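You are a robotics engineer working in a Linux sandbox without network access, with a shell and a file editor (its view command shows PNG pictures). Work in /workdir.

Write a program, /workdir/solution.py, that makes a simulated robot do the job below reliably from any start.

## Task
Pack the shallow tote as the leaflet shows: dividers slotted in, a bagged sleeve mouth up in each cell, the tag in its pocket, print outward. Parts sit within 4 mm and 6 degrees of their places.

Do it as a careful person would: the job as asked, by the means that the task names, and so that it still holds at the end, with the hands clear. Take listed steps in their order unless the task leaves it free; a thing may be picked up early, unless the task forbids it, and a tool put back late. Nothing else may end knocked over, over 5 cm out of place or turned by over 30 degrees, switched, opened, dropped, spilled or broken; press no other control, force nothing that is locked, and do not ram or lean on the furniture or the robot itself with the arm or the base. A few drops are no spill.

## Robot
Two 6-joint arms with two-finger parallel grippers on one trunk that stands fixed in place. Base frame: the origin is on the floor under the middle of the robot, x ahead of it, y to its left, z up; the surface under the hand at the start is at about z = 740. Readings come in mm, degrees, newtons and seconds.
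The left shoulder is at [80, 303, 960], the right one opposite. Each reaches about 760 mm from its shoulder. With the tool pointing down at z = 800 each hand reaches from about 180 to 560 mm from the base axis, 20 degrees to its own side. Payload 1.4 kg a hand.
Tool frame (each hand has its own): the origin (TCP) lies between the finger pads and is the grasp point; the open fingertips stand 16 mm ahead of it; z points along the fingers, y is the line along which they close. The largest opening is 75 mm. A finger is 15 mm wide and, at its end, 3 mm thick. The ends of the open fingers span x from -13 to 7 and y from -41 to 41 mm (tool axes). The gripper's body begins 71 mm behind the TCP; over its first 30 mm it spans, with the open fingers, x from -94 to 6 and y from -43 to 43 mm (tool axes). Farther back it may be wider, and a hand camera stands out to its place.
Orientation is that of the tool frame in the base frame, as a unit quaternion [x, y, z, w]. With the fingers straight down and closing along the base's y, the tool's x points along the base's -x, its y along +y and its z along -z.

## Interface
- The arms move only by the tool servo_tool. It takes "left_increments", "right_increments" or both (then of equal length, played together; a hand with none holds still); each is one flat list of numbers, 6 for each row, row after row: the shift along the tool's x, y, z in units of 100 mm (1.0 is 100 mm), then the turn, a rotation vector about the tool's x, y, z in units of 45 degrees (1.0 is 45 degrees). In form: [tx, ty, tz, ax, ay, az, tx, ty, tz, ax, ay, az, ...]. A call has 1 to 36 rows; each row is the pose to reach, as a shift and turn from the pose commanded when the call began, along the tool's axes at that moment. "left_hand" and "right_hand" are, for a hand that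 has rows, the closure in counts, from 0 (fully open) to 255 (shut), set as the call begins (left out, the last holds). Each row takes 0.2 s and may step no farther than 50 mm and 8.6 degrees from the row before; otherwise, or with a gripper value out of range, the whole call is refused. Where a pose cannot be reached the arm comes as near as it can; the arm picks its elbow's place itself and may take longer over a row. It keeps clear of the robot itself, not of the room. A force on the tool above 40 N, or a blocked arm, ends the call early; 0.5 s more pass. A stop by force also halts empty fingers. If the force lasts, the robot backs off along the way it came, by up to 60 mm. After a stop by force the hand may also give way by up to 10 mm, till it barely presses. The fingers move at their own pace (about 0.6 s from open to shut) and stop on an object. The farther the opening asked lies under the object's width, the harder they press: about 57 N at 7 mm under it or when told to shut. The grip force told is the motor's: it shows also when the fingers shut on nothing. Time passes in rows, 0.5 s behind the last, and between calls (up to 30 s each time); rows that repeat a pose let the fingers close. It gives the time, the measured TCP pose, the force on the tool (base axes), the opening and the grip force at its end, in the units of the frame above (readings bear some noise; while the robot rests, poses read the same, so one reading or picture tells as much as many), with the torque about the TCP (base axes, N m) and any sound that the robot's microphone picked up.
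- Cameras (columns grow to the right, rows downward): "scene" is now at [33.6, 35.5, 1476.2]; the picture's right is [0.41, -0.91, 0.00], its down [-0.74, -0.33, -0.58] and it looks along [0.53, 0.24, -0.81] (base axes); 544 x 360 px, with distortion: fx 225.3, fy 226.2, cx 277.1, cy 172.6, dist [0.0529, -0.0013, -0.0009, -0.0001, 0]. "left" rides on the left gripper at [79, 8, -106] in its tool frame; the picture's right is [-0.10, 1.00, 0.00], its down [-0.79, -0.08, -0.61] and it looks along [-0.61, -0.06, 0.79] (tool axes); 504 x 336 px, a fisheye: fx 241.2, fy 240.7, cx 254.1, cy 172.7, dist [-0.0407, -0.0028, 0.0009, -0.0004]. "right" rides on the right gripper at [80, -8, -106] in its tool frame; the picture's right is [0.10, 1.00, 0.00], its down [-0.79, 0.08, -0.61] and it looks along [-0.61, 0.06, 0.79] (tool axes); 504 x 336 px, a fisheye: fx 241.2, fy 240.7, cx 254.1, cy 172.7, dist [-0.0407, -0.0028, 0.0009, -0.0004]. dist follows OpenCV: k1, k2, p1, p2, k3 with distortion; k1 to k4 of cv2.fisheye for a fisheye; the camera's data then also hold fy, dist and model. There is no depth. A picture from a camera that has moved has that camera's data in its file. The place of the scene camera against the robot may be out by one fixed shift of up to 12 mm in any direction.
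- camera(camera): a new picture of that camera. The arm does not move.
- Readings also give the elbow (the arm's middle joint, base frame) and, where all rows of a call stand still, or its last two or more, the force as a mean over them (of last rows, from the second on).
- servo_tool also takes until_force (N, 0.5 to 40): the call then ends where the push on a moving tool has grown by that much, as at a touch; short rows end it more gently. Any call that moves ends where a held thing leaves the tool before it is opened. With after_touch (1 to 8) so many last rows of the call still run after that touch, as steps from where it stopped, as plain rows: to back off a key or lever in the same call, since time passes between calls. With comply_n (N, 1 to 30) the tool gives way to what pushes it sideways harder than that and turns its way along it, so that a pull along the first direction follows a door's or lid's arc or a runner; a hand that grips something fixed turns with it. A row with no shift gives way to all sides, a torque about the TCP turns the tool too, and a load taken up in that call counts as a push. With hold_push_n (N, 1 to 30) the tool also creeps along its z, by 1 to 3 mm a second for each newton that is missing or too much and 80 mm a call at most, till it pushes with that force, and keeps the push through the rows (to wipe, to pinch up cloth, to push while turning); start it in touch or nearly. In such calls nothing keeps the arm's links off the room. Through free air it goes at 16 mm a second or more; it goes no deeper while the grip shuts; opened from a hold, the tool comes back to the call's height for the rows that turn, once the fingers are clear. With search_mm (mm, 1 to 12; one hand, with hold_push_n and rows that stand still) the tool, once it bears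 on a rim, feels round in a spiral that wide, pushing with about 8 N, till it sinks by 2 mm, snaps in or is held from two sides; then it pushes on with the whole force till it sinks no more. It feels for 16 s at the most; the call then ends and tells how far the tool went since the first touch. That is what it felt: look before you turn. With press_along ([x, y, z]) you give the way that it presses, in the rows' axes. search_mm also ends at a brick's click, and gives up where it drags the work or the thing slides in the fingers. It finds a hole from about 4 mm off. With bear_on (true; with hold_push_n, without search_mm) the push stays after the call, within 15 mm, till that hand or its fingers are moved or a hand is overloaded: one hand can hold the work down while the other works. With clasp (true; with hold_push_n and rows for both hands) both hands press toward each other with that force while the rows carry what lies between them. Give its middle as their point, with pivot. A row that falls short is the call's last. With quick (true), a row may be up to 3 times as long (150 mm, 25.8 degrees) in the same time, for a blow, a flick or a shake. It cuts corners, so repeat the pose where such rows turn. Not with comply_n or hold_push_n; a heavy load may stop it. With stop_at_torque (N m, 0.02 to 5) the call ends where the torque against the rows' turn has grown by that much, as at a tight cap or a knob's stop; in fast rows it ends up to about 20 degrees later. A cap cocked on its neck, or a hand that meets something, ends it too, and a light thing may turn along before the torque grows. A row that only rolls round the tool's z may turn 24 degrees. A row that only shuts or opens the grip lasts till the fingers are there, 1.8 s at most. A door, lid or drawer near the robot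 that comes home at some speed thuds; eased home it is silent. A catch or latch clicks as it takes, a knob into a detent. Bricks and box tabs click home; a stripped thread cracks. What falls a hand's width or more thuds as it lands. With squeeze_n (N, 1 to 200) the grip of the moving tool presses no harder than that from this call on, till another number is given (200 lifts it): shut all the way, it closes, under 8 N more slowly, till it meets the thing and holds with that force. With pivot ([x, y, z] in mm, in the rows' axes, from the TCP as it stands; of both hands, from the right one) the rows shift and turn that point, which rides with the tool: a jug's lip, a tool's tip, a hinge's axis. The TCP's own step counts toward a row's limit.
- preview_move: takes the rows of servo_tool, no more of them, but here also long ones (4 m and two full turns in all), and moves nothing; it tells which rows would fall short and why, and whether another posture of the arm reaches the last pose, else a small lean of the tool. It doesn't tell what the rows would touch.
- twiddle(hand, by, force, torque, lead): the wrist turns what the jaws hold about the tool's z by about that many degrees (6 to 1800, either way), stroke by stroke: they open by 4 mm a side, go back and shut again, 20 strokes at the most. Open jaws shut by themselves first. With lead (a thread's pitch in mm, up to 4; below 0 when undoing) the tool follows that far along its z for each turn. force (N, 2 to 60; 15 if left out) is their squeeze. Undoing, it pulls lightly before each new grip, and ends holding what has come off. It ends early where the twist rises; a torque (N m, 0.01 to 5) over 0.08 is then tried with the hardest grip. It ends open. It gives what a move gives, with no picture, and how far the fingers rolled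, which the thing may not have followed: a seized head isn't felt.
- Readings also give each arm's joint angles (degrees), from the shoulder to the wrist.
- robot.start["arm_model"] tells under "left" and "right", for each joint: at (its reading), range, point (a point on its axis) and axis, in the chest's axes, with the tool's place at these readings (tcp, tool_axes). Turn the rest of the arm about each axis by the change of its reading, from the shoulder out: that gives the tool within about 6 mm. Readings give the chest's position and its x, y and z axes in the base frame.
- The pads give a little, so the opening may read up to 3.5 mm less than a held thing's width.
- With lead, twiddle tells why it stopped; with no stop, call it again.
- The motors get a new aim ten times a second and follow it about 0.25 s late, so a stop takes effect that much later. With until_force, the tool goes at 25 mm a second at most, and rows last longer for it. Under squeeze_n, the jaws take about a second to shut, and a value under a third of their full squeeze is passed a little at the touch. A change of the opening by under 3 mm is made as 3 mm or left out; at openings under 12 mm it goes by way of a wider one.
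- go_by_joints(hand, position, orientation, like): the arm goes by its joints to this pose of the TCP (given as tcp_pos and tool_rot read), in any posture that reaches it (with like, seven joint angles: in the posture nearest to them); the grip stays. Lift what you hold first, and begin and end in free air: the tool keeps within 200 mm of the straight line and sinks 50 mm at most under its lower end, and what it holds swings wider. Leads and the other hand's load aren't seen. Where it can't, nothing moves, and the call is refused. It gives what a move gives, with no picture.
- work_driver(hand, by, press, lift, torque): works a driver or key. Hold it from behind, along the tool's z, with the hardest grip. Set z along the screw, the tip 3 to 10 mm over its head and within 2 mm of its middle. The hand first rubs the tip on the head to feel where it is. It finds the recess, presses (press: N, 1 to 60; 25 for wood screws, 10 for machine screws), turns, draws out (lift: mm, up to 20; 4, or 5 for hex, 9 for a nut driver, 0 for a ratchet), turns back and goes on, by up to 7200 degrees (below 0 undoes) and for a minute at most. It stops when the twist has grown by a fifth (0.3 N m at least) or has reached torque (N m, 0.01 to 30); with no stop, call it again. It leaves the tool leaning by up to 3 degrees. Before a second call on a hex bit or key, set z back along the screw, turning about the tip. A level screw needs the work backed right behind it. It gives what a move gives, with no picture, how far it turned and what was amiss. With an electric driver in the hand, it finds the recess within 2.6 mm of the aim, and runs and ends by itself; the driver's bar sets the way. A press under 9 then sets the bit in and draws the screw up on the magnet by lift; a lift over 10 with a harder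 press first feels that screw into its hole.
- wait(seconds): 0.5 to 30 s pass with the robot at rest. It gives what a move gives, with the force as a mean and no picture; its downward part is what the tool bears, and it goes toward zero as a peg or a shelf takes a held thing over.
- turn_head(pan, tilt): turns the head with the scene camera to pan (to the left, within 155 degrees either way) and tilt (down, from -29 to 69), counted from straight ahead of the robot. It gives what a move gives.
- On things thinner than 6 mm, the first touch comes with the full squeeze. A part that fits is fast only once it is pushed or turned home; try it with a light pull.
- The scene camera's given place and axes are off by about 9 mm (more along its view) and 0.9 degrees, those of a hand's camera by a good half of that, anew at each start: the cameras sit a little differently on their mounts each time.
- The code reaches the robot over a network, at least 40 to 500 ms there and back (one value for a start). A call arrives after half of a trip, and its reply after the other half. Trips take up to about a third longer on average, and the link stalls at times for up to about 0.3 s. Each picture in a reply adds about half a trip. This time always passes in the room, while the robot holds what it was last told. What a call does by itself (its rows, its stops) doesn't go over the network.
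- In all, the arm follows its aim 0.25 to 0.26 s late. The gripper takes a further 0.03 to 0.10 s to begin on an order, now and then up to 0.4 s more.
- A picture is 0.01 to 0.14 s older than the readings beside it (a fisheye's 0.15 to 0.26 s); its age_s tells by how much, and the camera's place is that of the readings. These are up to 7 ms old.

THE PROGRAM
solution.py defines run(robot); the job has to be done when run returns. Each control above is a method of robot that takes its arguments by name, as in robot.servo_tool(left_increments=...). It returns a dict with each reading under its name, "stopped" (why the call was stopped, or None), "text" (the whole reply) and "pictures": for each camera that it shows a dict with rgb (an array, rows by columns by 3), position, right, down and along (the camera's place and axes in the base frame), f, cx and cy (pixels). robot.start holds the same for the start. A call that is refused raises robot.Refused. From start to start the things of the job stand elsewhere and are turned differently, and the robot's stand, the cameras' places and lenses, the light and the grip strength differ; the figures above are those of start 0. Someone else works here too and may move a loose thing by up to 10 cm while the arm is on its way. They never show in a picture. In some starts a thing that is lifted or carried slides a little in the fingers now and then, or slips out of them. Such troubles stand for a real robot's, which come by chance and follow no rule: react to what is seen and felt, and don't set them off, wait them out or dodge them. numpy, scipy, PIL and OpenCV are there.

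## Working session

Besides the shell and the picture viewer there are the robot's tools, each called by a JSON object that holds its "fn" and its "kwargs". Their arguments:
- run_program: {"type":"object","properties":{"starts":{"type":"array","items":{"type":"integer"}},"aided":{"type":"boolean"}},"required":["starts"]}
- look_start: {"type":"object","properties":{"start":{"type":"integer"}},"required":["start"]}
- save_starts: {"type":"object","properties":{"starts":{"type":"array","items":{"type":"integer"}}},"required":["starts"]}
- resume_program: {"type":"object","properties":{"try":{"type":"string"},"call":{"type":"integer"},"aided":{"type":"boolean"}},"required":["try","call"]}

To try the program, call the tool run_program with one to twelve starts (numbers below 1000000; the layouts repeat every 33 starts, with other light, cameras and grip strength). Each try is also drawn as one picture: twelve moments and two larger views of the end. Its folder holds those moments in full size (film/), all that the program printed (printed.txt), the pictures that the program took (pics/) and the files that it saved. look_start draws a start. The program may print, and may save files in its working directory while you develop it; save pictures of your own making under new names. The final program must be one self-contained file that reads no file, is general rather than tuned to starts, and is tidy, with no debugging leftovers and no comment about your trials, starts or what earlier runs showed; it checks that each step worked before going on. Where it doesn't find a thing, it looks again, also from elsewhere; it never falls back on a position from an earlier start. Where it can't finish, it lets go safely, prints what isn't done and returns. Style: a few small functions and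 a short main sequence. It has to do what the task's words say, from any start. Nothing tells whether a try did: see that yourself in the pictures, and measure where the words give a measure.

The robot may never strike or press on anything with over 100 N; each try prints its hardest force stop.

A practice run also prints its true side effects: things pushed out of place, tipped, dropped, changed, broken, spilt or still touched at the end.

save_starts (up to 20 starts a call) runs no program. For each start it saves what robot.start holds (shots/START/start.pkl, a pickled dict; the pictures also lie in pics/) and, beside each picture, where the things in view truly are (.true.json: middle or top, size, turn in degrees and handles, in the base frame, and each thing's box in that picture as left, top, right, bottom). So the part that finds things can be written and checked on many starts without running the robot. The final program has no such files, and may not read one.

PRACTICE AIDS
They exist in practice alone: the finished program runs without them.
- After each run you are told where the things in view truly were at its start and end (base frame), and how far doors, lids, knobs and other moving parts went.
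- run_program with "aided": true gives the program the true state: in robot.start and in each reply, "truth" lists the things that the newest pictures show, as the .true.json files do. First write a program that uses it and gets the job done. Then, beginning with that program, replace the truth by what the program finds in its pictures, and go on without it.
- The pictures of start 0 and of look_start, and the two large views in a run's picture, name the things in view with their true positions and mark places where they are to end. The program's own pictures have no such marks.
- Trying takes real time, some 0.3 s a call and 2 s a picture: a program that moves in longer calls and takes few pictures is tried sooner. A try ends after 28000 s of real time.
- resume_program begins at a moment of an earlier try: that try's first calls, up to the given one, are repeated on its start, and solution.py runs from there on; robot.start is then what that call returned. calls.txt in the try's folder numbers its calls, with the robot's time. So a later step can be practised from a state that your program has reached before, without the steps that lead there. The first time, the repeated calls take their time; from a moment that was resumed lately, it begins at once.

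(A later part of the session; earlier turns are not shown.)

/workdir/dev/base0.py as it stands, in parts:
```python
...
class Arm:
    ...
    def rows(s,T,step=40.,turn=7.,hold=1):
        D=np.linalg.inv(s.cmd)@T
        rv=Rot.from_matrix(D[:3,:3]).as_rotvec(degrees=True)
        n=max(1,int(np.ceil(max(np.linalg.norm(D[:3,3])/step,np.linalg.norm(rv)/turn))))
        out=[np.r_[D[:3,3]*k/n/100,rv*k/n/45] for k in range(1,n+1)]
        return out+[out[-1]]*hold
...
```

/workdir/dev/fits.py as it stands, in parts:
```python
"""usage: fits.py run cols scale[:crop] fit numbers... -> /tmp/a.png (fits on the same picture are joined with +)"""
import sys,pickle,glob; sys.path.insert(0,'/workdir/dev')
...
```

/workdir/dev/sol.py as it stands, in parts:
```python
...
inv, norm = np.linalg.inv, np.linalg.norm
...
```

{"fn": "run_program", "kwargs": {"starts": [100,101,102,103,104,105,106,107,108,109], "aided": false}}

```text
start 100: the program ran to its end; ended at 716 s after 398 calls; force stops 0; side effects: none; picture: runs/025_start100/film.png
truly, at the start (base frame, mm): shallow blue tote middle [337.0, 40.0, 770.0], turned -95.0 degrees; long divider middle [428.0, -224.0, 768.0], turned -10.0 degrees; cross divider middle [470.0, -280.0, 768.0], turned -10.0 degrees; cross divider middle [462.0, -327.0, 768.0], turned -10.0 degrees; cross divider middle [454.0, -375.0, 768.0], turned -10.0 degrees; green tote tag middle [297.0, -311.0, 783.0], turned -100.0 degrees; small bagged sleeve middle [583.0, 453.0, 755.0], turned 68.0 degrees; small bagged sleeve middle [407.0, 279.0, 755.0], turned -173.0 degrees; small bagged sleeve middle [477.0, 534.0, 755.0], turned -40.0 degrees; small bagged sleeve middle [574.0, 165.0, 755.0], turned 110.0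 degrees; small bagged sleeve middle [307.0, 291.0, 755.0], turned 154.0 degrees; small bagged sleeve middle [276.0, 398.0, 755.0], turned 116.0 degrees; small bagged sleeve middle [572.0, 78.0, 755.0], turned 140.0 degrees; small bagged sleeve middle [575.0, 282.0, 755.0], turned -160.0 degrees; divider stand middle [414.0, -295.0, 753.0], turned -100.0 degrees; tote leaflet middle [742.0, -28.0, 873.0], turned -89.0 degrees
truly, at the end (base frame, mm): shallow blue tote middle [339.0, 40.0, 770.0], turned -120.0 degrees; long divider middle [343.0, 38.0, 764.0], turned 60.0 degrees; cross divider middle [343.0, 37.0, 764.0], turned -30.0 degrees; cross divider middle [378.0, 98.0, 764.0], turned -30.0 degrees; cross divider middle [309.0, -22.0, 764.0], turned -30.0 degrees; green tote tag middle [255.0, 89.0, 785.0], turned -120.0 degrees; small bagged sleeve middle [397.0, 44.0, 759.0], turned -53.0 degrees; small bagged sleeve middle [322.0, 89.0, 759.0], turned 66.0 degrees; small bagged sleeve middle [357.0, 150.0, 759.0], turned 154.0 degrees; small bagged sleeve middle [364.0, -16.0, 759.0], turned 20.0 degrees; small bagged sleeve middle [287.0, 30.0, 759.0], turned 33.0 degrees; small bagged sleeve middle [253.0, -30.0, 759.0], turned 129.0 degrees; small bagged sleeve middle [433.0, 104.0, 759.0], turned 64.0 degrees; small bagged sleeve middle [330.0, -75.0, 759.0], turned 94.0 degrees; yellow grease tin middle [315.0, -795.0, 755.0], turned -100.0 degrees; blue bearing box middle [270.0, -890.0, 751.0], turned -84.0 degrees

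start 101: the program ran to its end; ended at 631 s after 364 calls; force stops 0; side effects: none; picture: runs/025_start101/film.png
truly, at the start (base frame, mm): shallow blue tote middle [509.0, 57.0, 770.0], turned -13.0 degrees; long divider middle [521.0, -133.0, 768.0], turned -6.0 degrees; cross divider middle [566.0, -186.0, 768.0], turned -6.0 degrees; cross divider middle [561.0, -234.0, 768.0], turned -6.0 degrees; cross divider middle [556.0, -281.0, 768.0], turned -6.0 degrees; green tote tag middle [396.0, -228.0, 783.0], turned -96.0 degrees; small bagged sleeve middle [425.0, 351.0, 755.0], turned -158.0 degrees; small bagged sleeve middle [614.0, 304.0, 755.0], turned -88.0 degrees; small bagged sleeve middle [442.0, 435.0, 755.0], turned 99.0 degrees; small bagged sleeve middle [488.0, 267.0, 755.0], turned 11.0 degrees; small bagged sleeve middle [476.0, 533.0, 755.0], turned 82.0 degrees; small bagged sleeve middle [668.0, 523.0, 755.0], turned 151.0 degrees; small bagged sleeve middle [703.0, 246.0, 755.0], turned 19.0 degrees; small bagged sleeve middle [566.0, 408.0, 755.0], turned -136.0 degrees; divider stand middle [511.0, -204.0, 753.0], turned -96.0 degrees
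truly, at the end (base frame, mm): shallow blue tote middle [473.0, 110.0, 770.0], turned -80.0 degrees; long divider middle [477.0, 110.0, 764.0], turned -80.0 degrees; cross divider middle [478.0, 111.0, 764.0], turned 10.0 degrees; cross divider middle [465.0, 178.0, 764.0], turned 11.0 degrees; cross divider middle [490.0, 43.0, 764.0], turned 10.0 degrees; green tote tag middle [377.0, 91.0, 785.0], turned -80.0 degrees; small bagged sleeve middle [426.0, 135.0, 759.0], turned 108.0 degrees; small bagged sleeve middle [502.0, 222.0, 759.0], turned -152.0 degrees; small bagged sleeve middle [414.0, 205.0, 759.0], turned 4.0 degrees; small bagged sleeve middle [539.0, 16.0, 759.0], turned 81.0 degrees; small bagged sleeve middle [528.0, 83.0, 759.0], turned -12.0 degrees; small bagged sleeve middle [438.0, 69.0, 759.0], turned 42.0 degrees; small bagged sleeve middle [454.0, 1.0, 759.0], turned -45.0 degrees; small bagged sleeve middle [513.0, 153.0, 759.0], turned 145.0 degrees

start 102: the program ran to its end; ended at 957 s after 499 calls; force stops 0; side effects: none; picture: runs/025_start102/film.png
truly, at the start (base frame, mm): shallow blue tote middle [448.0, 141.0, 770.0], turned -91.0 degrees; long divider middle [456.0, -104.0, 768.0], turned 5.0 degrees; cross divider middle [510.0, -148.0, 768.0], turned 5.0 degrees; cross divider middle [514.0, -196.0, 768.0], turned 5.0 degrees; cross divider middle [518.0, -243.0, 768.0], turned 5.0 degrees; green tote tag middle [350.0, -220.0, 783.0], turned -85.0 degrees; small bagged sleeve middle [300.0, 192.0, 755.0], turned -87.0 degrees; small bagged sleeve middle [321.0, 597.0, 755.0], turned 175.0 degrees; small bagged sleeve middle [367.0, 403.0, 755.0], turned 161.0 degrees; small bagged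 sleeve middle [453.0, 343.0, 755.0], turned 54.0 degrees; small bagged sleeve middle [483.0, 672.0, 755.0], turned -98.0 degrees; small bagged sleeve middle [259.0, 400.0, 755.0], turned -26.0 degrees; small bagged sleeve middle [608.0, 71.0, 755.0], turned 141.0 degrees; small bagged sleeve middle [524.0, 424.0, 755.0], turned -177.0 degrees; yellow grease tin middle [365.0, -695.0, 755.0], turned -100.0 degrees; divider stand middle [460.0, -176.0, 753.0], turned -85.0 degrees
truly, at the end (base frame, mm): shallow blue tote middle [431.0, 103.0, 770.0], turned -69.0 degrees; long divider middle [434.0, 106.0, 764.0], turned -69.0 degrees; cross divider middle [435.0, 105.0, 764.0], turned 21.0 degrees; cross divider middle [410.0, 170.0, 764.0], turned 21.0 degrees; cross divider middle [460.0, 41.0, 764.0], turned 21.0 degrees; green tote tag middle [339.0, 68.0, 785.0], turned -68.0 degrees; small bagged sleeve middle [356.0, 187.0, 759.0], turned -170.0 degrees; small bagged sleeve middle [489.0, 90.0, 759.0], turned 48.0 degrees; small bagged sleeve middle [380.0, 121.0, 759.0], turned 77.0 degrees; small bagged sleeve middle [512.0, 26.0, 759.0], turned -14.0 degrees; small bagged sleeve middle [439.0, 219.0, 759.0], turned 164.0 degrees; small bagged sleeve middle [406.0, 57.0, 759.0], turned 176.0 degrees; small bagged sleeve middle [432.0, -9.0, 759.0], turned 43.0 degrees; small bagged sleeve middle [463.0, 153.0, 759.0], turned 100.0 degrees; yellow grease tin middle [365.0, -695.0, 755.0], turned -100.0 degrees; blue bearing box middle [320.0, -790.0, 751.0], turned -84.0 degrees

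start 103: the program ran to its end; ended at 680 s after 391 calls; force stops 0; side effects: none; picture: runs/025_start103/film.png
truly, at the start (base frame, mm): shallow blue tote middle [408.0, 139.0, 770.0], turned -93.0 degrees; long divider middle [378.0, -92.0, 768.0], turned 14.0 degrees; cross divider middle [437.0, -127.0, 768.0], turned 14.0 degrees; cross divider middle [449.0, -173.0, 768.0], turned 14.0 degrees; cross divider middle [460.0, -220.0, 768.0], turned 14.0 degrees; green tote tag middle [291.0, -223.0, 783.0], turned -76.0 degrees; small bagged sleeve middle [250.0, 562.0, 755.0], turned -89.0 degrees; small bagged sleeve middle [455.0, 579.0, 755.0], turned 121.0 degrees; small bagged sleeve middle [372.0, 476.0, 755.0], turned 156.0 degrees; small bagged sleeve middle [251.0, 120.0, 755.0], turned -98.0 degrees; small bagged sleeve middle [551.0, 489.0, 755.0], turned -134.0 degrees; small bagged sleeve middle [296.0, 377.0, 755.0], turned -58.0 degrees; small bagged sleeve middle [464.0, 370.0, 755.0], turned 141.0 degrees; small bagged sleeve middle [551.0, 348.0, 755.0], turned -102.0 degrees; divider stand middle [392.0, -162.0, 753.0], turned -76.0 degrees
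truly, at the end (base frame, mm): shallow blue tote middle [414.0, 174.0, 770.0], turned -85.0 degrees; long divider middle [417.0, 174.0, 764.0], turned -85.0 degrees; cross divider middle [418.0, 174.0, 764.0], turned 5.0 degrees; cross divider middle [412.0, 243.0, 764.0], turned 5.0 degrees; cross divider middle [423.0, 105.0, 764.0], turned 5.0 degrees; green tote tag middle [315.0, 165.0, 785.0], turned -85.0 degrees; small bagged sleeve middle [371.0, 205.0, 759.0], turned 156.0 degrees; small bagged sleeve middle [465.0, 142.0, 759.0], turned 142.0 degrees; small bagged sleeve middle [365.0, 274.0, 759.0], turned 42.0 degrees; small bagged sleeve middle [377.0, 137.0, 759.0], turned 163.0 degrees; small bagged sleeve middle [453.0, 280.0, 759.0], turned 141.0 degrees; small bagged sleeve middle [382.0, 66.0, 759.0], turned 7.0 degrees; small bagged sleeve middle [472.0, 76.0, 759.0], turned 42.0 degrees; small bagged sleeve middle [459.0, 213.0, 759.0], turned -172.0 degrees; yellow grease tin middle [315.0, -695.0, 755.0], turned -100.0 degrees; blue bearing box middle [270.0, -790.0, 751.0], turned -84.0 degrees

start 104: the program ran to its end; ended at 647 s after 351 calls; force stops 0; side effects: none; picture: runs/025_start104/film.png
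truly, at the start (base frame, mm): shallow blue tote middle [508.0, -46.0, 770.0], turned 6.0 degrees; long divider middle [514.0, -237.0, 768.0], turned 9.0 degrees; cross divider middle [570.0, -277.0, 768.0], turned 9.0 degrees; cross divider middle [577.0, -325.0, 768.0], turned 9.0 degrees; cross divider middle [584.0, -372.0, 768.0], turned 9.0 degrees; green tote tag middle [416.0, -360.0, 783.0], turned -81.0 degrees; small bagged sleeve middle [629.0, 154.0, 755.0], turned -166.0 degrees; small bagged sleeve middle [409.0, 317.0, 755.0], turned -57.0 degrees; small bagged sleeve middle [312.0, 299.0, 755.0], turned -100.0 degrees; small bagged sleeve middle [525.0, 177.0, 755.0], turned -177.0 degrees; small bagged sleeve middle [339.0, 505.0, 755.0], turned 116.0 degrees; small bagged sleeve middle [396.0, 415.0, 755.0], turned -29.0 degrees; small bagged sleeve middle [348.0, 161.0, 755.0], turned 152.0 degrees; small bagged sleeve middle [522.0, 371.0, 755.0], turned 112.0 degrees; divider stand middle [522.0, -309.0, 753.0], turned -81.0 degrees
truly, at the end (base frame, mm): shallow blue tote middle [435.0, 45.0, 770.0], turned -75.0 degrees; long divider middle [439.0, 46.0, 764.0], turned -75.0 degrees; cross divider middle [439.0, 46.0, 764.0], turned 15.0 degrees; cross divider middle [420.0, 113.0, 764.0], turned 15.0 degrees; cross divider middle [457.0, -20.0, 764.0], turned 15.0 degrees; green tote tag middle [340.0, 20.0, 785.0], turned -75.0 degrees; small bagged sleeve middle [425.0, -64.0, 759.0], turned 150.0 degrees; small bagged sleeve middle [511.0, -43.0, 759.0], turned -116.0 degrees; small bagged sleeve middle [406.0, 3.0, 759.0], turned -173.0 degrees; small bagged sleeve middle [455.0, 158.0, 759.0], turned 123.0 degrees; small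 bagged sleeve middle [370.0, 136.0, 759.0], turned -2.0 degrees; small bagged sleeve middle [492.0, 25.0, 759.0], turned -132.0 degrees; small bagged sleeve middle [388.0, 69.0, 759.0], turned 153.0 degrees; small bagged sleeve middle [473.0, 93.0, 759.0], turned 9.0 degrees

start 105: the program ran to its end; ended at 665 s after 418 calls; force stops 0; side effects: none; picture: runs/025_start105/film.png
truly, at the start (base frame, mm): shallow blue tote middle [425.0, 125.0, 770.0], turned 94.0 degrees; long divider middle [409.0, -128.0, 768.0], turned -5.0 degrees; cross divider middle [455.0, -180.0, 768.0], turned -5.0 degrees; cross divider middle [450.0, -228.0, 768.0], turned -5.0 degrees; cross divider middle [446.0, -275.0, 768.0], turned -5.0 degrees; green tote tag middle [285.0, -224.0, 783.0], turned -95.0 degrees; small bagged sleeve middle [262.0, 99.0, 755.0], turned -29.0 degrees; small bagged sleeve middle [194.0, 497.0, 755.0], turned -53.0 degrees; small bagged sleeve middle [236.0, 400.0, 755.0], turned -59.0 degrees; small bagged sleeve middle [360.0, 335.0, 755.0], turned -101.0 degrees; small bagged sleeve middle [366.0, 469.0, 755.0], turned 101.0 degrees; small bagged sleeve middle [277.0, 479.0, 755.0], turned 20.0 degrees; small bagged sleeve middle [207.0, 248.0, 755.0], turned 109.0 degrees; small bagged sleeve middle [219.0, 592.0, 755.0], turned -126.0 degrees; divider stand middle [400.0, -199.0, 753.0], turned -95.0 degrees; tote leaflet middle [656.0, 183.0, 873.0], turned -88.0 degrees
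truly, at the end (base frame, mm): shallow blue tote middle [342.0, 113.0, 770.0], turned 31.0 degrees; long divider middle [340.0, 116.0, 764.0], turned -149.0 degrees; cross divider middle [340.0, 116.0, 764.0], turned -59.0 degrees; cross divider middle [281.0, 80.0, 764.0], turned -59.0 degrees; cross divider middle [399.0, 152.0, 764.0], turned -59.0 degrees; green tote tag middle [393.0, 30.0, 785.0], turned 31.0 degrees; small bagged sleeve middle [287.0, 138.0, 759.0], turned -104.0 degrees; small bagged sleeve middle [274.0, 27.0, 759.0], turned 23.0 degrees; small bagged sleeve middle [393.0, 97.0, 759.0], turned 92.0 degrees; small bagged sleeve middle [332.0, 60.0, 759.0], turned 63.0 degrees; small bagged sleeve middle [228.0, 101.0, 759.0], turned -108.0 degrees; small bagged sleeve middle [406.0, 208.0, 759.0], turned -175.0 degrees; small bagged sleeve middle [452.0, 134.0, 759.0], turned 4.0 degrees; small bagged sleeve middle [346.0, 172.0, 759.0], turned 39.0 degrees; yellow grease tin middle [265.0, -695.0, 755.0], turned -100.0 degrees; blue bearing box middle [220.0, -790.0, 751.0], turned -84.0 degrees

start 106: the program ran to its end; ended at 634 s after 384 calls; force stops 0; side effects: none; picture: runs/025_start106/film.png
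truly, at the start (base frame, mm): shallow blue tote middle [477.0, -46.0, 770.0], turned -92.0 degrees; long divider middle [458.0, -291.0, 768.0], turned -17.0 degrees; cross divider middle [492.0, -352.0, 768.0], turned -17.0 degrees; cross divider middle [479.0, -398.0, 768.0], turned -17.0 degrees; cross divider middle [465.0, -444.0, 768.0], turned -17.0 degrees; green tote tag middle [317.0, -361.0, 783.0], turned -107.0 degrees; small bagged sleeve middle [455.0, 356.0, 755.0], turned -24.0 degrees; small bagged sleeve middle [287.0, 82.0, 755.0], turned -158.0 degrees; small bagged sleeve middle [424.0, 173.0, 755.0], turned -21.0 degrees; small bagged sleeve middle [323.0, 176.0, 755.0], turned 44.0 degrees; small bagged sleeve middle [702.0, 244.0, 755.0], turned -121.0 degrees; small bagged sleeve middle [594.0, 188.0, 755.0], turned 54.0 degrees; small bagged sleeve middle [516.0, 230.0, 755.0], turned -87.0 degrees; small bagged sleeve middle [327.0, 319.0, 755.0], turned 39.0 degrees; divider stand middle [435.0, -360.0, 753.0], turned -107.0 degrees
truly, at the end (base frame, mm): shallow blue tote middle [443.0, -10.0, 770.0], turned -143.0 degrees; long divider middle [445.0, -13.0, 764.0], turned 37.0 degrees; cross divider middle [444.0, -13.0, 764.0], turned -53.0 degrees; cross divider middle [500.0, 29.0, 764.0], turned -53.0 degrees; cross divider middle [389.0, -55.0, 764.0], turned -53.0 degrees; green tote tag middle [383.0, 68.0, 785.0], turned -143.0 degrees; small bagged sleeve middle [500.0, -27.0, 759.0], turned -150.0 degrees; small bagged sleeve middle [502.0, 87.0, 759.0], turned 106.0 degrees; small bagged sleeve middle [443.0, -70.0, 759.0], turned 78.0 degrees; small bagged sleeve middle [446.0, 43.0, 759.0], turned 113.0 degrees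; small bagged sleeve middle [335.0, -40.0, 759.0], turned 98.0 degrees; small bagged sleeve middle [555.0, 13.0, 759.0], turned -57.0 degrees; small bagged sleeve middle [389.0, -110.0, 759.0], turned -65.0 degrees; small bagged sleeve middle [393.0, 3.0, 759.0], turned -103.0 degrees

start 107: the program ran to its end; ended at 587 s after 350 calls; force stops 0; side effects: none; picture: runs/025_start107/film.png
truly, at the start (base frame, mm): shallow blue tote middle [401.0, 100.0, 770.0], turned -90.0 degrees; long divider middle [431.0, -128.0, 768.0], turned -13.0 degrees; cross divider middle [469.0, -186.0, 768.0], turned -13.0 degrees; cross divider middle [458.0, -233.0, 768.0], turned -13.0 degrees; cross divider middle [446.0, -280.0, 768.0], turned -13.0 degrees; green tote tag middle [294.0, -205.0, 783.0], turned -103.0 degrees; small bagged sleeve middle [268.0, 329.0, 755.0], turned -54.0 degrees; small bagged sleeve middle [248.0, 60.0, 755.0], turned 98.0 degrees; small bagged sleeve middle [408.0, 345.0, 755.0], turned -122.0 degrees; small bagged sleeve middle [546.0, 427.0, 755.0], turned 152.0 degrees; small bagged sleeve middle [335.0, 455.0, 755.0], turned -157.0 degrees; small bagged sleeve middle [535.0, 504.0, 755.0], turned -76.0 degrees; small bagged sleeve middle [544.0, 312.0, 755.0], turned -126.0 degrees; small bagged sleeve middle [252.0, 605.0, 755.0], turned -15.0 degrees; divider stand middle [412.0, -198.0, 753.0], turned -103.0 degrees
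truly, at the end (base frame, mm): shallow blue tote middle [419.0, 98.0, 770.0], turned -68.0 degrees; long divider middle [422.0, 100.0, 764.0], turned 112.0 degrees; cross divider middle [422.0, 100.0, 764.0], turned 22.0 degrees; cross divider middle [397.0, 164.0, 764.0], turned 22.0 degrees; cross divider middle [448.0, 36.0, 764.0], turned 22.0 degrees; green tote tag middle [327.0, 63.0, 785.0], turned -68.0 degrees; small bagged sleeve middle [419.0, -15.0, 759.0], turned 163.0 degrees; small bagged sleeve middle [393.0, 51.0, 759.0], turned 105.0 degrees; small bagged sleeve middle [342.0, 179.0, 759.0], turned 155.0 degrees; small bagged sleeve middle [450.0, 149.0, 759.0], turned 84.0 degrees; small bagged sleeve middle [369.0, 114.0, 759.0], turned 105.0 degrees; small bagged sleeve middle [425.0, 213.0, 759.0], turned -160.0 degrees; small bagged sleeve middle [477.0, 84.0, 759.0], turned -174.0 degrees; small bagged sleeve middle [501.0, 20.0, 759.0], turned -128.0 degrees; yellow grease tin middle [315.0, -745.0, 755.0], turned -100.0 degrees; blue bearing box middle [270.0, -840.0, 751.0], turned -84.0 degrees

start 108: the program ran to its end; ended at 664 s after 338 calls; force stops 0; side effects: none; picture: runs/025_start108/film.png
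truly, at the start (base frame, mm): shallow blue tote middle [411.0, -116.0, 770.0], turned -93.0 degrees; long divider middle [413.0, -316.0, 768.0], turned 2.0 degrees; cross divider middle [465.0, -362.0, 768.0], turned 2.0 degrees; cross divider middle [466.0, -410.0, 768.0], turned 2.0 degrees; cross divider middle [468.0, -458.0, 768.0], turned 2.0 degrees; green tote tag middle [302.0, -427.0, 783.0], turned -88.0 degrees; small bagged sleeve middle [446.0, 437.0, 755.0], turned 46.0 degrees; small bagged sleeve middle [232.0, 15.0, 755.0], turned 171.0 degrees; small bagged sleeve middle [275.0, 240.0, 755.0], turned 71.0 degrees; small bagged sleeve middle [366.0, 123.0, 755.0], turned -157.0 degrees; small bagged sleeve middle [357.0, 279.0, 755.0], turned 127.0 degrees; small bagged sleeve middle [469.0, 276.0, 755.0], turned 176.0 degrees; small bagged sleeve middle [540.0, 89.0, 755.0], turned 72.0 degrees; small bagged sleeve middle [258.0, 93.0, 755.0], turned -69.0 degrees; divider stand middle [413.0, -388.0, 753.0], turned -88.0 degrees
truly, at the end (base frame, mm): shallow blue tote middle [388.0, -55.0, 770.0], turned -142.0 degrees; long divider middle [391.0, -58.0, 764.0], turned 38.0 degrees; cross divider middle [391.0, -58.0, 764.0], turned -52.0 degrees; cross divider middle [446.0, -16.0, 764.0], turned -52.0 degrees; cross divider middle [337.0, -101.0, 764.0], turned -53.0 degrees; green tote tag middle [329.0, 23.0, 785.0], turned -142.0 degrees; small bagged sleeve middle [445.0, -71.0, 759.0], turned -81.0 degrees; small bagged sleeve middle [336.0, -43.0, 759.0], turned -61.0 degrees; small bagged sleeve middle [282.0, -86.0, 759.0], turned 153.0 degrees; small bagged sleeve middle [336.0, -155.0, 759.0], turned 105.0 degrees; small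 bagged sleeve middle [446.0, 41.0, 759.0], turned -1.0 degrees; small bagged sleeve middle [389.0, -115.0, 759.0], turned -176.0 degrees; small bagged sleeve middle [500.0, -31.0, 759.0], turned -41.0 degrees; small bagged sleeve middle [389.0, -2.0, 759.0], turned -122.0 degrees; divider stand middle [413.0, -387.0, 753.0], turned -88.0 degrees

start 109: the program ran to its end; ended at 701 s after 396 calls; force stops 0; side effects: none; picture: runs/025_start109/film.png
truly, at the start (base frame, mm): shallow blue tote middle [555.0, 49.0, 770.0], turned 95.0 degrees; long divider middle [547.0, -225.0, 768.0], turned -7.0 degrees; cross divider middle [591.0, -279.0, 768.0], turned -7.0 degrees; cross divider middle [585.0, -327.0, 768.0], turned -7.0 degrees; cross divider middle [579.0, -374.0, 768.0], turned -7.0 degrees; green tote tag middle [420.0, -317.0, 783.0], turned -97.0 degrees; small bagged sleeve middle [400.0, 264.0, 755.0], turned 12.0 degrees; small bagged sleeve middle [381.0, 92.0, 755.0], turned -144.0 degrees; small bagged sleeve middle [321.0, 367.0, 755.0], turned -95.0 degrees; small bagged sleeve middle [568.0, 294.0, 755.0], turned 42.0 degrees; small bagged sleeve middle [450.0, 396.0, 755.0], turned 132.0 degrees; small bagged sleeve middle [362.0, 523.0, 755.0], turned -86.0 degrees; small bagged sleeve middle [351.0, 451.0, 755.0], turned -111.0 degrees; small bagged sleeve middle [637.0, 381.0, 755.0], turned 96.0 degrees; divider stand middle [536.0, -296.0, 753.0], turned -97.0 degrees
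truly, at the end (base frame, mm): shallow blue tote middle [475.0, 55.0, 770.0], turned 42.0 degrees; long divider middle [473.0, 58.0, 764.0], turned 42.0 degrees; cross divider middle [473.0, 57.0, 764.0], turned -48.0 degrees; cross divider middle [422.0, 12.0, 764.0], turned -48.0 degrees; cross divider middle [524.0, 104.0, 764.0], turned -48.0 degrees; green tote tag middle [542.0, -17.0, 785.0], turned 43.0 degrees; small bagged sleeve middle [426.0, -42.0, 759.0], turned -114.0 degrees; small bagged sleeve middle [417.0, 70.0, 759.0], turned 105.0 degrees; small bagged sleeve middle [529.0, 50.0, 759.0], turned 95.0 degrees; small bagged sleeve middle [367.0, 24.0, 759.0], turned -113.0 degrees; small bagged sleeve middle [468.0, 115.0, 759.0], turned -23.0 degrees; small bagged sleeve middle [520.0, 162.0, 759.0], turned 103.0 degrees; small bagged sleeve middle [477.0, 3.0, 759.0], turned 93.0 degrees; small bagged sleeve middle [580.0, 96.0, 759.0], turned -44.0 degrees; yellow grease tin middle [415.0, -795.0, 755.0], turned -100.0 degrees; blue bearing box middle [370.0, -890.0, 751.0], turned -84.0 degrees
```

```bash
cd /workdir; cat > dev/endcheck.py <<'E'
"""stdin lines: start | tote x y yaw | long x y yaw | 3 x (cross x y yaw) | tag x y yaw | 8 x (sleeve x y)"""
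import sys, numpy as np
seats=dict(long=[(0,0)],cross=[(0,0),(69,0),(-69,0)],tag=[(0,-102.2)],sleeve=[(x,y) for x in(-104,-34.5,34.5,104) for y in(-44.5,44.5)])
for line in sys.stdin:
    if not line.strip(): continue
    f=[np.array(p.split(),float) for p in line.split('|')]
    x,y,a=f[1]; c,s=np.cos(np.radians(a)),np.sin(np.radians(a)); R=np.array([[c,-s],[s,c]]); o=np.array([x,y])+R@[0,4]
    out=[];worst=0;wa=0
    for name,rows,k,turn,mod in(('long',f[2],3,0,180),('cross',f[3],3,90,180),('tag',f[4],3,0,360),('sleeve',f[5],2,0,0)):
        used=set()
        for r in rows.reshape(-1,k):
            p=R.T@(r[:2]-o); d=np.linalg.norm(np.array(seats[name])-p,axis=1); used.add(d.argmin()); out.append('%.1f'%d.min()); worst=max(worst,d.min())
            if mod: wa=max(wa,abs((r[2]-a-turn+mod/2)%mod-mod/2))
        assert len(used)==len(seats[name]),(f[0],name)
    print(int(f[0][0]),'worst %.1f mm, %d deg:'%(worst,wa),' '.join(out))
E
python dev/endcheck.py <<'E'
100|339 40 -120|343 38 60|343 37 -30 378 98 -30 309 -22 -30|255 89 -120|397 44 322 89 357 150 364 -16 287 30 253 -30 433 104 330 -75
101|473 110 -80|477 110 -80|478 111 10 465 178 11 490 43 10|377 91 -80|426 135 502 222 414 205 539 16 528 83 438 69 454 1 513 153
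102|431 103 -69|434 106 -69|435 105 21 410 170 21 460 41 21|339 68 -68|356 187 489 90 380 121 512 26 439 219 406 57 432 -9 463 153
103|414 174 -85|417 174 -85|418 174 5 412 243 5 423 105 5|315 165 -85|371 205 465 142 365 274 377 137 453 280 382 66 472 76 459 213
104|435 45 -75|439 46 -75|439 46 15 420 113 15 457 -20 15|340 20 -75|425 -64 511 -43 406 3 455 158 370 136 492 25 388 69 473 93
105|342 113 31|340 116 -149|340 116 -59 281 80 -59 399 152 -59|393 30 31|287 138 274 27 393 97 332 60 228 101 406 208 452 134 346 172
106|443 -10 -143|445 -13 37|444 -13 -53 500 29 -53 389 -55 -53|383 68 -143|500 -27 502 87 443 -70 446 43 335 -40 555 13 389 -110 393 3
107|419 98 -68|422 100 112|422 100 22 397 164 22 448 36 22|327 63 -68|419 -15 393 51 342 179 450 149 369 114 425 213 477 84 501 20
108|388 -55 -142|391 -58 38|391 -58 -52 446 -16 -52 337 -101 -53|329 23 -142|445 -71 336 -43 282 -86 336 -155 446 41 389 -115 500 -31 389 -2
109|475 55 42|473 58 42|473 57 -48 422 12 -48 524 104 -48|542 -17 43|426 -42 417 70 529 50 367 24 468 115 520 162 477 3 580 96
E
ls runs/025_start100 runs/025_start100/film runs/025_start100/pics | head -60; cat runs/025_*/printed.txt; grep -il "thud" runs/025_*/calls.txt; head -20 runs/025_start102/calls.txt
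```

```text
100 worst 2.1 mm, 0 deg: 0.5 1.1 1.1 1.1 1.0 2.1 1.4 1.1 1.9 0.5 1.1 1.8 1.2
101 worst 2.9 mm, 1 deg: 0.7 1.1 0.6 1.1 2.1 2.2 1.4 1.1 0.2 1.9 1.1 2.9 1.9
102 worst 3.1 mm, 1 deg: 1.7 0.6 1.1 1.1 0.4 1.4 1.9 0.9 3.1 1.5 0.8 1.6 1.0
103 worst 1.9 mm, 0 deg: 1.0 0.3 0.1 1.2 1.3 0.4 1.9 0.4 1.0 1.8 1.1 1.5 0.5
104 worst 2.9 mm, 0 deg: 0.1 0.1 1.1 0.7 0.4 2.9 2.2 2.2 0.1 1.5 1.4 1.6 2.1
105 worst 2.3 mm, 0 deg: 0.4 0.4 0.9 0.1 1.2 1.3 2.3 1.1 1.4 0.1 0.2 2.2 0.7
106 worst 2.4 mm, 0 deg: 0.5 1.4 0.8 1.3 1.0 1.0 2.1 1.7 0.2 0.6 0.9 1.3 2.4
107 worst 2.0 mm, 0 deg: 0.9 0.9 0.5 0.7 2.0 2.0 1.4 0.6 1.3 0.9 0.4 0.2 1.9
108 worst 2.2 mm, 1 deg: 0.6 0.6 1.2 1.0 1.6 1.0 1.3 1.4 2.2 1.0 1.8 1.8 1.3
109 worst 3.1 mm, 1 deg: 0.7 1.2 1.0 0.4 1.6 2.9 2.0 2.4 3.1 0.9 1.4 1.3 1.6
runs/025_start100:
calls.txt
film
film.png
pics
printed.txt
solution.py

runs/025_start100/film:
00_0s.png
01_33s.png
02_71s.png
03_113s.png
04_156s.png
05_215s.png
06_294s.png
07_413s.png
08_531s.png
09_629s.png
10_674s.png
11_716s.png

runs/025_start100/pics:
000_left.json
000_left.png
000_right.json
000_right.png
000_scene.json
000_scene.png
006_scene.json
006_scene.png
009_left.json
009_left.png
012_right.json
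012_right.png
016_right.json
016_right.png
025_right.json
025_right.png
028_right.json
028_right.png
029_scene.json
029_scene.png
030_left.json
030_left.png
032_right.json
032_right.png
034_right.json
034_right.png
037_right.json
037_right.png
039_right.json
039_right.png
040_scene.json
040_scene.png
041_left.json
041_left.png
044_right.json
044_right.png
045_left.json
1 4.0 s servo_tool
2 8.2 s servo_tool
3 9.6 s turn_head
4 10.0 s camera
5 17.2 s servo_tool
6 17.5 s camera
7 19.6 s servo_tool
8 24.3 s servo_tool
9 24.6 s camera
10 26.7 s servo_tool
11 28.8 s servo_tool
12 30.2 s servo_tool
13 31.4 s servo_tool
14 33.7 s servo_tool
15 38.4 s servo_tool
16 38.8 s camera
17 46.4 s servo_tool
18 46.7 s camera
19 47.2 s camera
20 47.7 s camera
```

View /workdir/runs/025_start102/film.png

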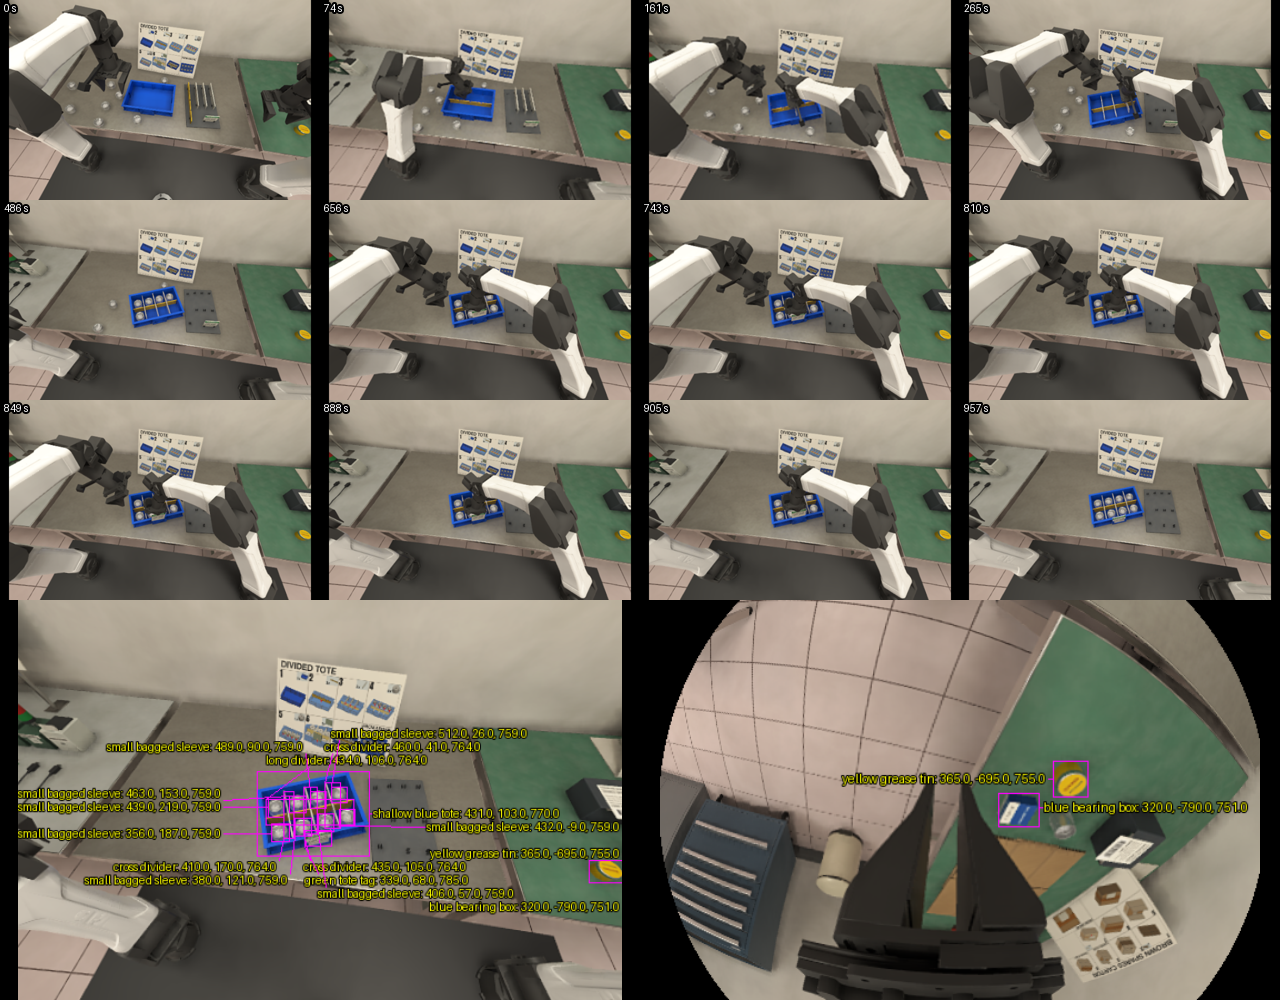

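```bash
cd /workdir; cat > dev/endsheet.py <<'E'
"""usage: endsheet.py glob -> /tmp/a.png: the last-but-one look-down picture of each run, cropped round the tote"""
import sys,glob,cv2,numpy as np
tiles=[]
for run in sorted(glob.glob('/workdir/runs/'+sys.argv[1])):
    ps=sorted(glob.glob(run+'/pics/*.png'),key=lambda p:int(p.split('/')[-1].split('_')[0]))
    for p in (ps[-4],ps[-1]):
        im=cv2.imread(p); f=im.astype(float); m=((f[...,0]-f[...,2])>.5*(f[...,0]+10))&(f[...,0]>60)
        n,l,st,_=cv2.connectedComponentsWithStats(cv2.dilate(m.astype(np.uint8),np.ones((9,9),np.uint8)))
        x,y,w,h,_=st[1+st[1:,4].argmax()]; c=im[y:y+h,x:x+w]; s=min(400/w,300/h); c=cv2.resize(c,None,fx=s,fy=s,interpolation=cv2.INTER_CUBIC)
        t=np.zeros((300,400,3),np.uint8); t[:c.shape[0],:c.shape[1]]=c[:300,:400]; cv2.putText(t,run.split('_')[-1],(2,14),0,.5,(0,255,255),1); tiles.append(t)
while len(tiles)%4: tiles.append(tiles[0]*0)
cv2.imwrite('/tmp/a.png',np.vstack([np.hstack(tiles[i:i+4]) for i in range(0,len(tiles),4)]))
E
python dev/endsheet.py '025*'; awk '$2>600' runs/025_start102/calls.txt | awk '{printf "%s:%s:%s ", $1,$2,substr($4,1,3)}'; ls runs/025_start102/pics | grep png | tail -90 | tr '\n' ' '
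```

```text
316:603.4:ser 317:603.8:cam 318:606.1:ser 319:606.4:cam 320:609.5:ser 321:609.8:cam 322:617.8:ser 323:618.1:cam 324:619.4:ser 325:627.5:ser 326:628.7:ser 327:635.6:ser 328:636.0:cam 329:638.0:ser 330:640.1:ser 331:641.4:ser 332:643.9:ser 333:647.8:ser 334:648.1:cam 335:654.9:ser 336:655.3:cam 337:655.8:cam 338:656.4:cam 339:658.5:ser 340:658.8:cam 341:662.0:ser 342:664.9:ser 343:665.2:cam 344:665.8:cam 345:666.3:cam 346:669.3:ser 347:669.7:cam 348:670.2:cam 349:670.7:cam 350:672.9:ser 351:673.3:cam 352:674.9:ser 353:675.2:cam 354:678.4:ser 355:681.5:ser 356:681.8:cam 357:682.3:cam 358:682.8:cam 359:685.7:ser 360:686.0:cam 361:686.6:cam 362:687.2:cam 363:689.4:ser 364:689.7:cam 365:693.1:ser 366:696.1:ser 367:696.4:cam 368:696.9:cam 369:697.4:cam 370:700.4:ser 371:706.9:ser 372:714.8:ser 373:716.1:tur 374:716.5:cam 375:724.8:ser 376:725.2:cam 377:731.9:ser 378:732.3:cam 379:732.8:cam 380:733.3:cam 381:735.7:ser 382:736.0:cam 383:739.4:ser 384:742.3:ser 385:742.6:cam 386:743.1:cam 387:743.6:cam 388:746.5:ser 389:746.9:cam 390:747.4:cam 391:747.9:cam 392:750.1:ser 393:750.5:cam 394:754.0:ser 395:756.9:ser 396:757.3:cam 397:757.8:cam 398:758.2:cam 399:761.2:ser 400:761.5:cam 401:762.0:cam 402:762.5:cam 403:764.7:ser 404:765.1:cam 405:766.8:ser 406:767.1:cam 407:770.5:ser 408:773.4:ser 409:773.8:cam 410:774.3:cam 411:774.8:cam 412:777.8:ser 413:784.3:ser 414:792.1:ser 415:793.5:tur 416:793.8:cam 417:802.0:ser 418:802.3:cam 419:809.0:ser 420:809.4:cam 421:809.8:cam 422:810.3:cam 423:812.4:ser 424:812.7:cam 425:816.1:ser 426:819.0:ser 427:819.3:cam 428:819.8:cam 429:820.3:cam 430:823.2:ser 431:823.6:cam 432:824.1:cam 433:824.6:cam 434:826.7:ser 435:827.0:cam 436:830.5:ser 437:833.4:ser 438:833.9:cam 439:834.4:cam 440:834.9:cam 441:837.8:ser 442:838.1:cam 443:838.7:cam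 444:839.2:cam 445:841.3:ser 446:841.6:cam 447:845.1:ser 448:847.9:ser 449:848.3:cam 450:848.7:cam 451:849.3:cam 452:852.2:ser 453:858.6:ser 454:866.5:ser 455:867.8:tur 456:868.1:cam 457:876.4:ser 458:876.7:cam 459:877.3:cam 460:877.9:cam 461:880.0:ser 462:880.2:cam 463:883.7:ser 464:886.7:ser 465:887.0:cam 466:887.5:cam 467:890.5:ser 468:890.9:cam 469:891.4:cam 470:893.5:ser 471:893.8:cam 472:897.1:ser 473:900.0:ser 474:900.4:cam 475:901.0:cam 476:903.8:ser 477:904.1:cam 478:904.5:cam 479:906.7:ser 480:907.0:cam 481:910.4:ser 482:913.3:ser 483:913.7:cam 484:914.2:cam 485:915.7:ser 486:918.4:ser 487:918.8:cam 488:919.3:cam 489:927.3:ser 490:932.5:ser 491:932.9:cam 492:935.2:ser 493:935.5:cam 494:938.5:ser 495:938.8:cam 496:946.8:ser 497:947.1:cam 498:955.6:ser 499:956.9:ser 380_left.png 382_right.png 385_right.png 386_scene.png 387_left.png 389_right.png 390_scene.png 391_left.png 393_right.png 395_right.png 398_right.png 399_scene.png 400_left.png 402_right.png 403_scene.png 404_left.png 406_right.png 409_right.png 410_scene.png 411_left.png 416_scene.png 418_right.png 420_right.png 421_scene.png 422_left.png 424_right.png 427_right.png 428_scene.png 429_left.png 431_right.png 432_scene.png 433_left.png 435_right.png 438_right.png 439_scene.png 440_left.png 442_right.png 443_scene.png 444_left.png 446_right.png 448_right.png 451_right.png 452_scene.png 453_left.png 458_scene.png 460_right.png 462_right.png 463_scene.png 464_left.png 466_right.png 469_right.png 470_scene.png 471_left.png 473_right.png 474_scene.png 475_left.png 477_right.png 480_right.png 481_scene.png 482_left.png 484_right.png 485_scene.png 486_left.png 488_right.png 491_right.png 492_scene.png 493_left.png 498_scene.png 500_right.png 501_right.png 502_scene.png 504_right.png 507_right.png 508_scene.png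 510_right.png 511_scene.png 513_right.png 516_right.png 517_scene.png 519_right.png 520_scene.png 522_right.png 525_right.png 526_scene.png 529_right.png 530_scene.png 533_left.png 535_left.png 537_left.png 539_left.png 
```

View /tmp/a.png

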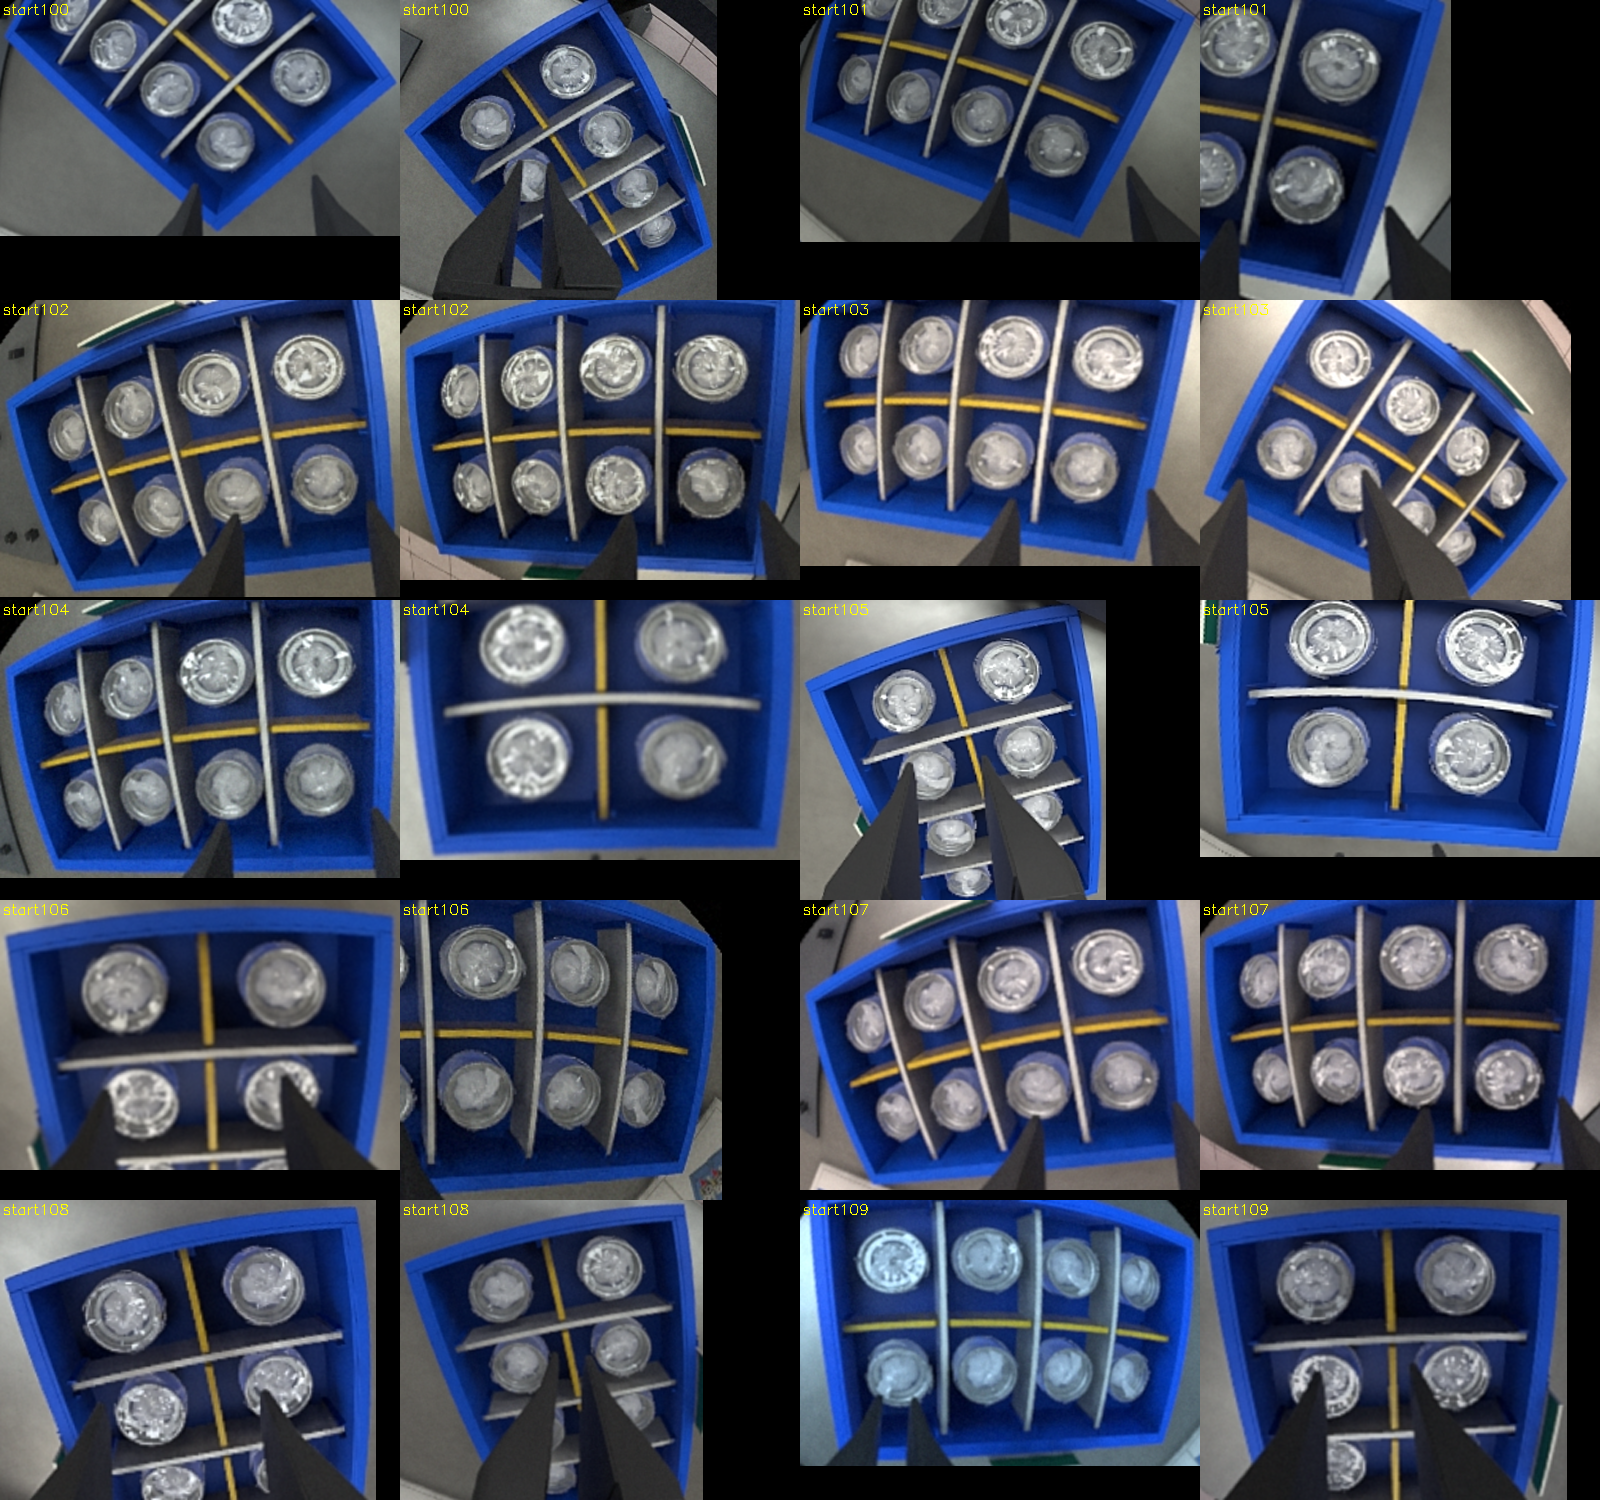

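```bash
cd /workdir; python - <<'E'
import glob,cv2,numpy as np
ps=sorted(glob.glob('runs/025_start102/pics/*.png'),key=lambda p:int(p.split('/')[-1].split('_')[0]))
names=[p.split('/')[-1] for p in ps]
i=names.index('380_left.png')
print(names[i-14:i+16])
sel=[ps[j] for j in range(i-8,i+4)]
tiles=[]
for p in sel:
    im=cv2.imread(p); im=cv2.resize(im,(504,336)); cv2.putText(im,p.split('/')[-1],(2,14),0,.5,(0,255,255),1); tiles.append(im)
cv2.imwrite('/tmp/a.png',np.vstack([np.hstack(tiles[i:i+3]) for i in range(0,12,3)]))
E
```

```text
['342_left.png', '344_left.png', '348_left.png', '350_left.png', '352_left.png', '355_left.png', '358_left.png', '360_left.png', '362_left.png', '364_left.png', '370_right.png', '376_right.png', '378_right.png', '379_scene.png', '380_left.png', '382_right.png', '385_right.png', '386_scene.png', '387_left.png', '389_right.png', '390_scene.png', '391_left.png', '393_right.png', '395_right.png', '398_right.png', '399_scene.png', '400_left.png', '402_right.png', '403_scene.png', '404_left.png']
```

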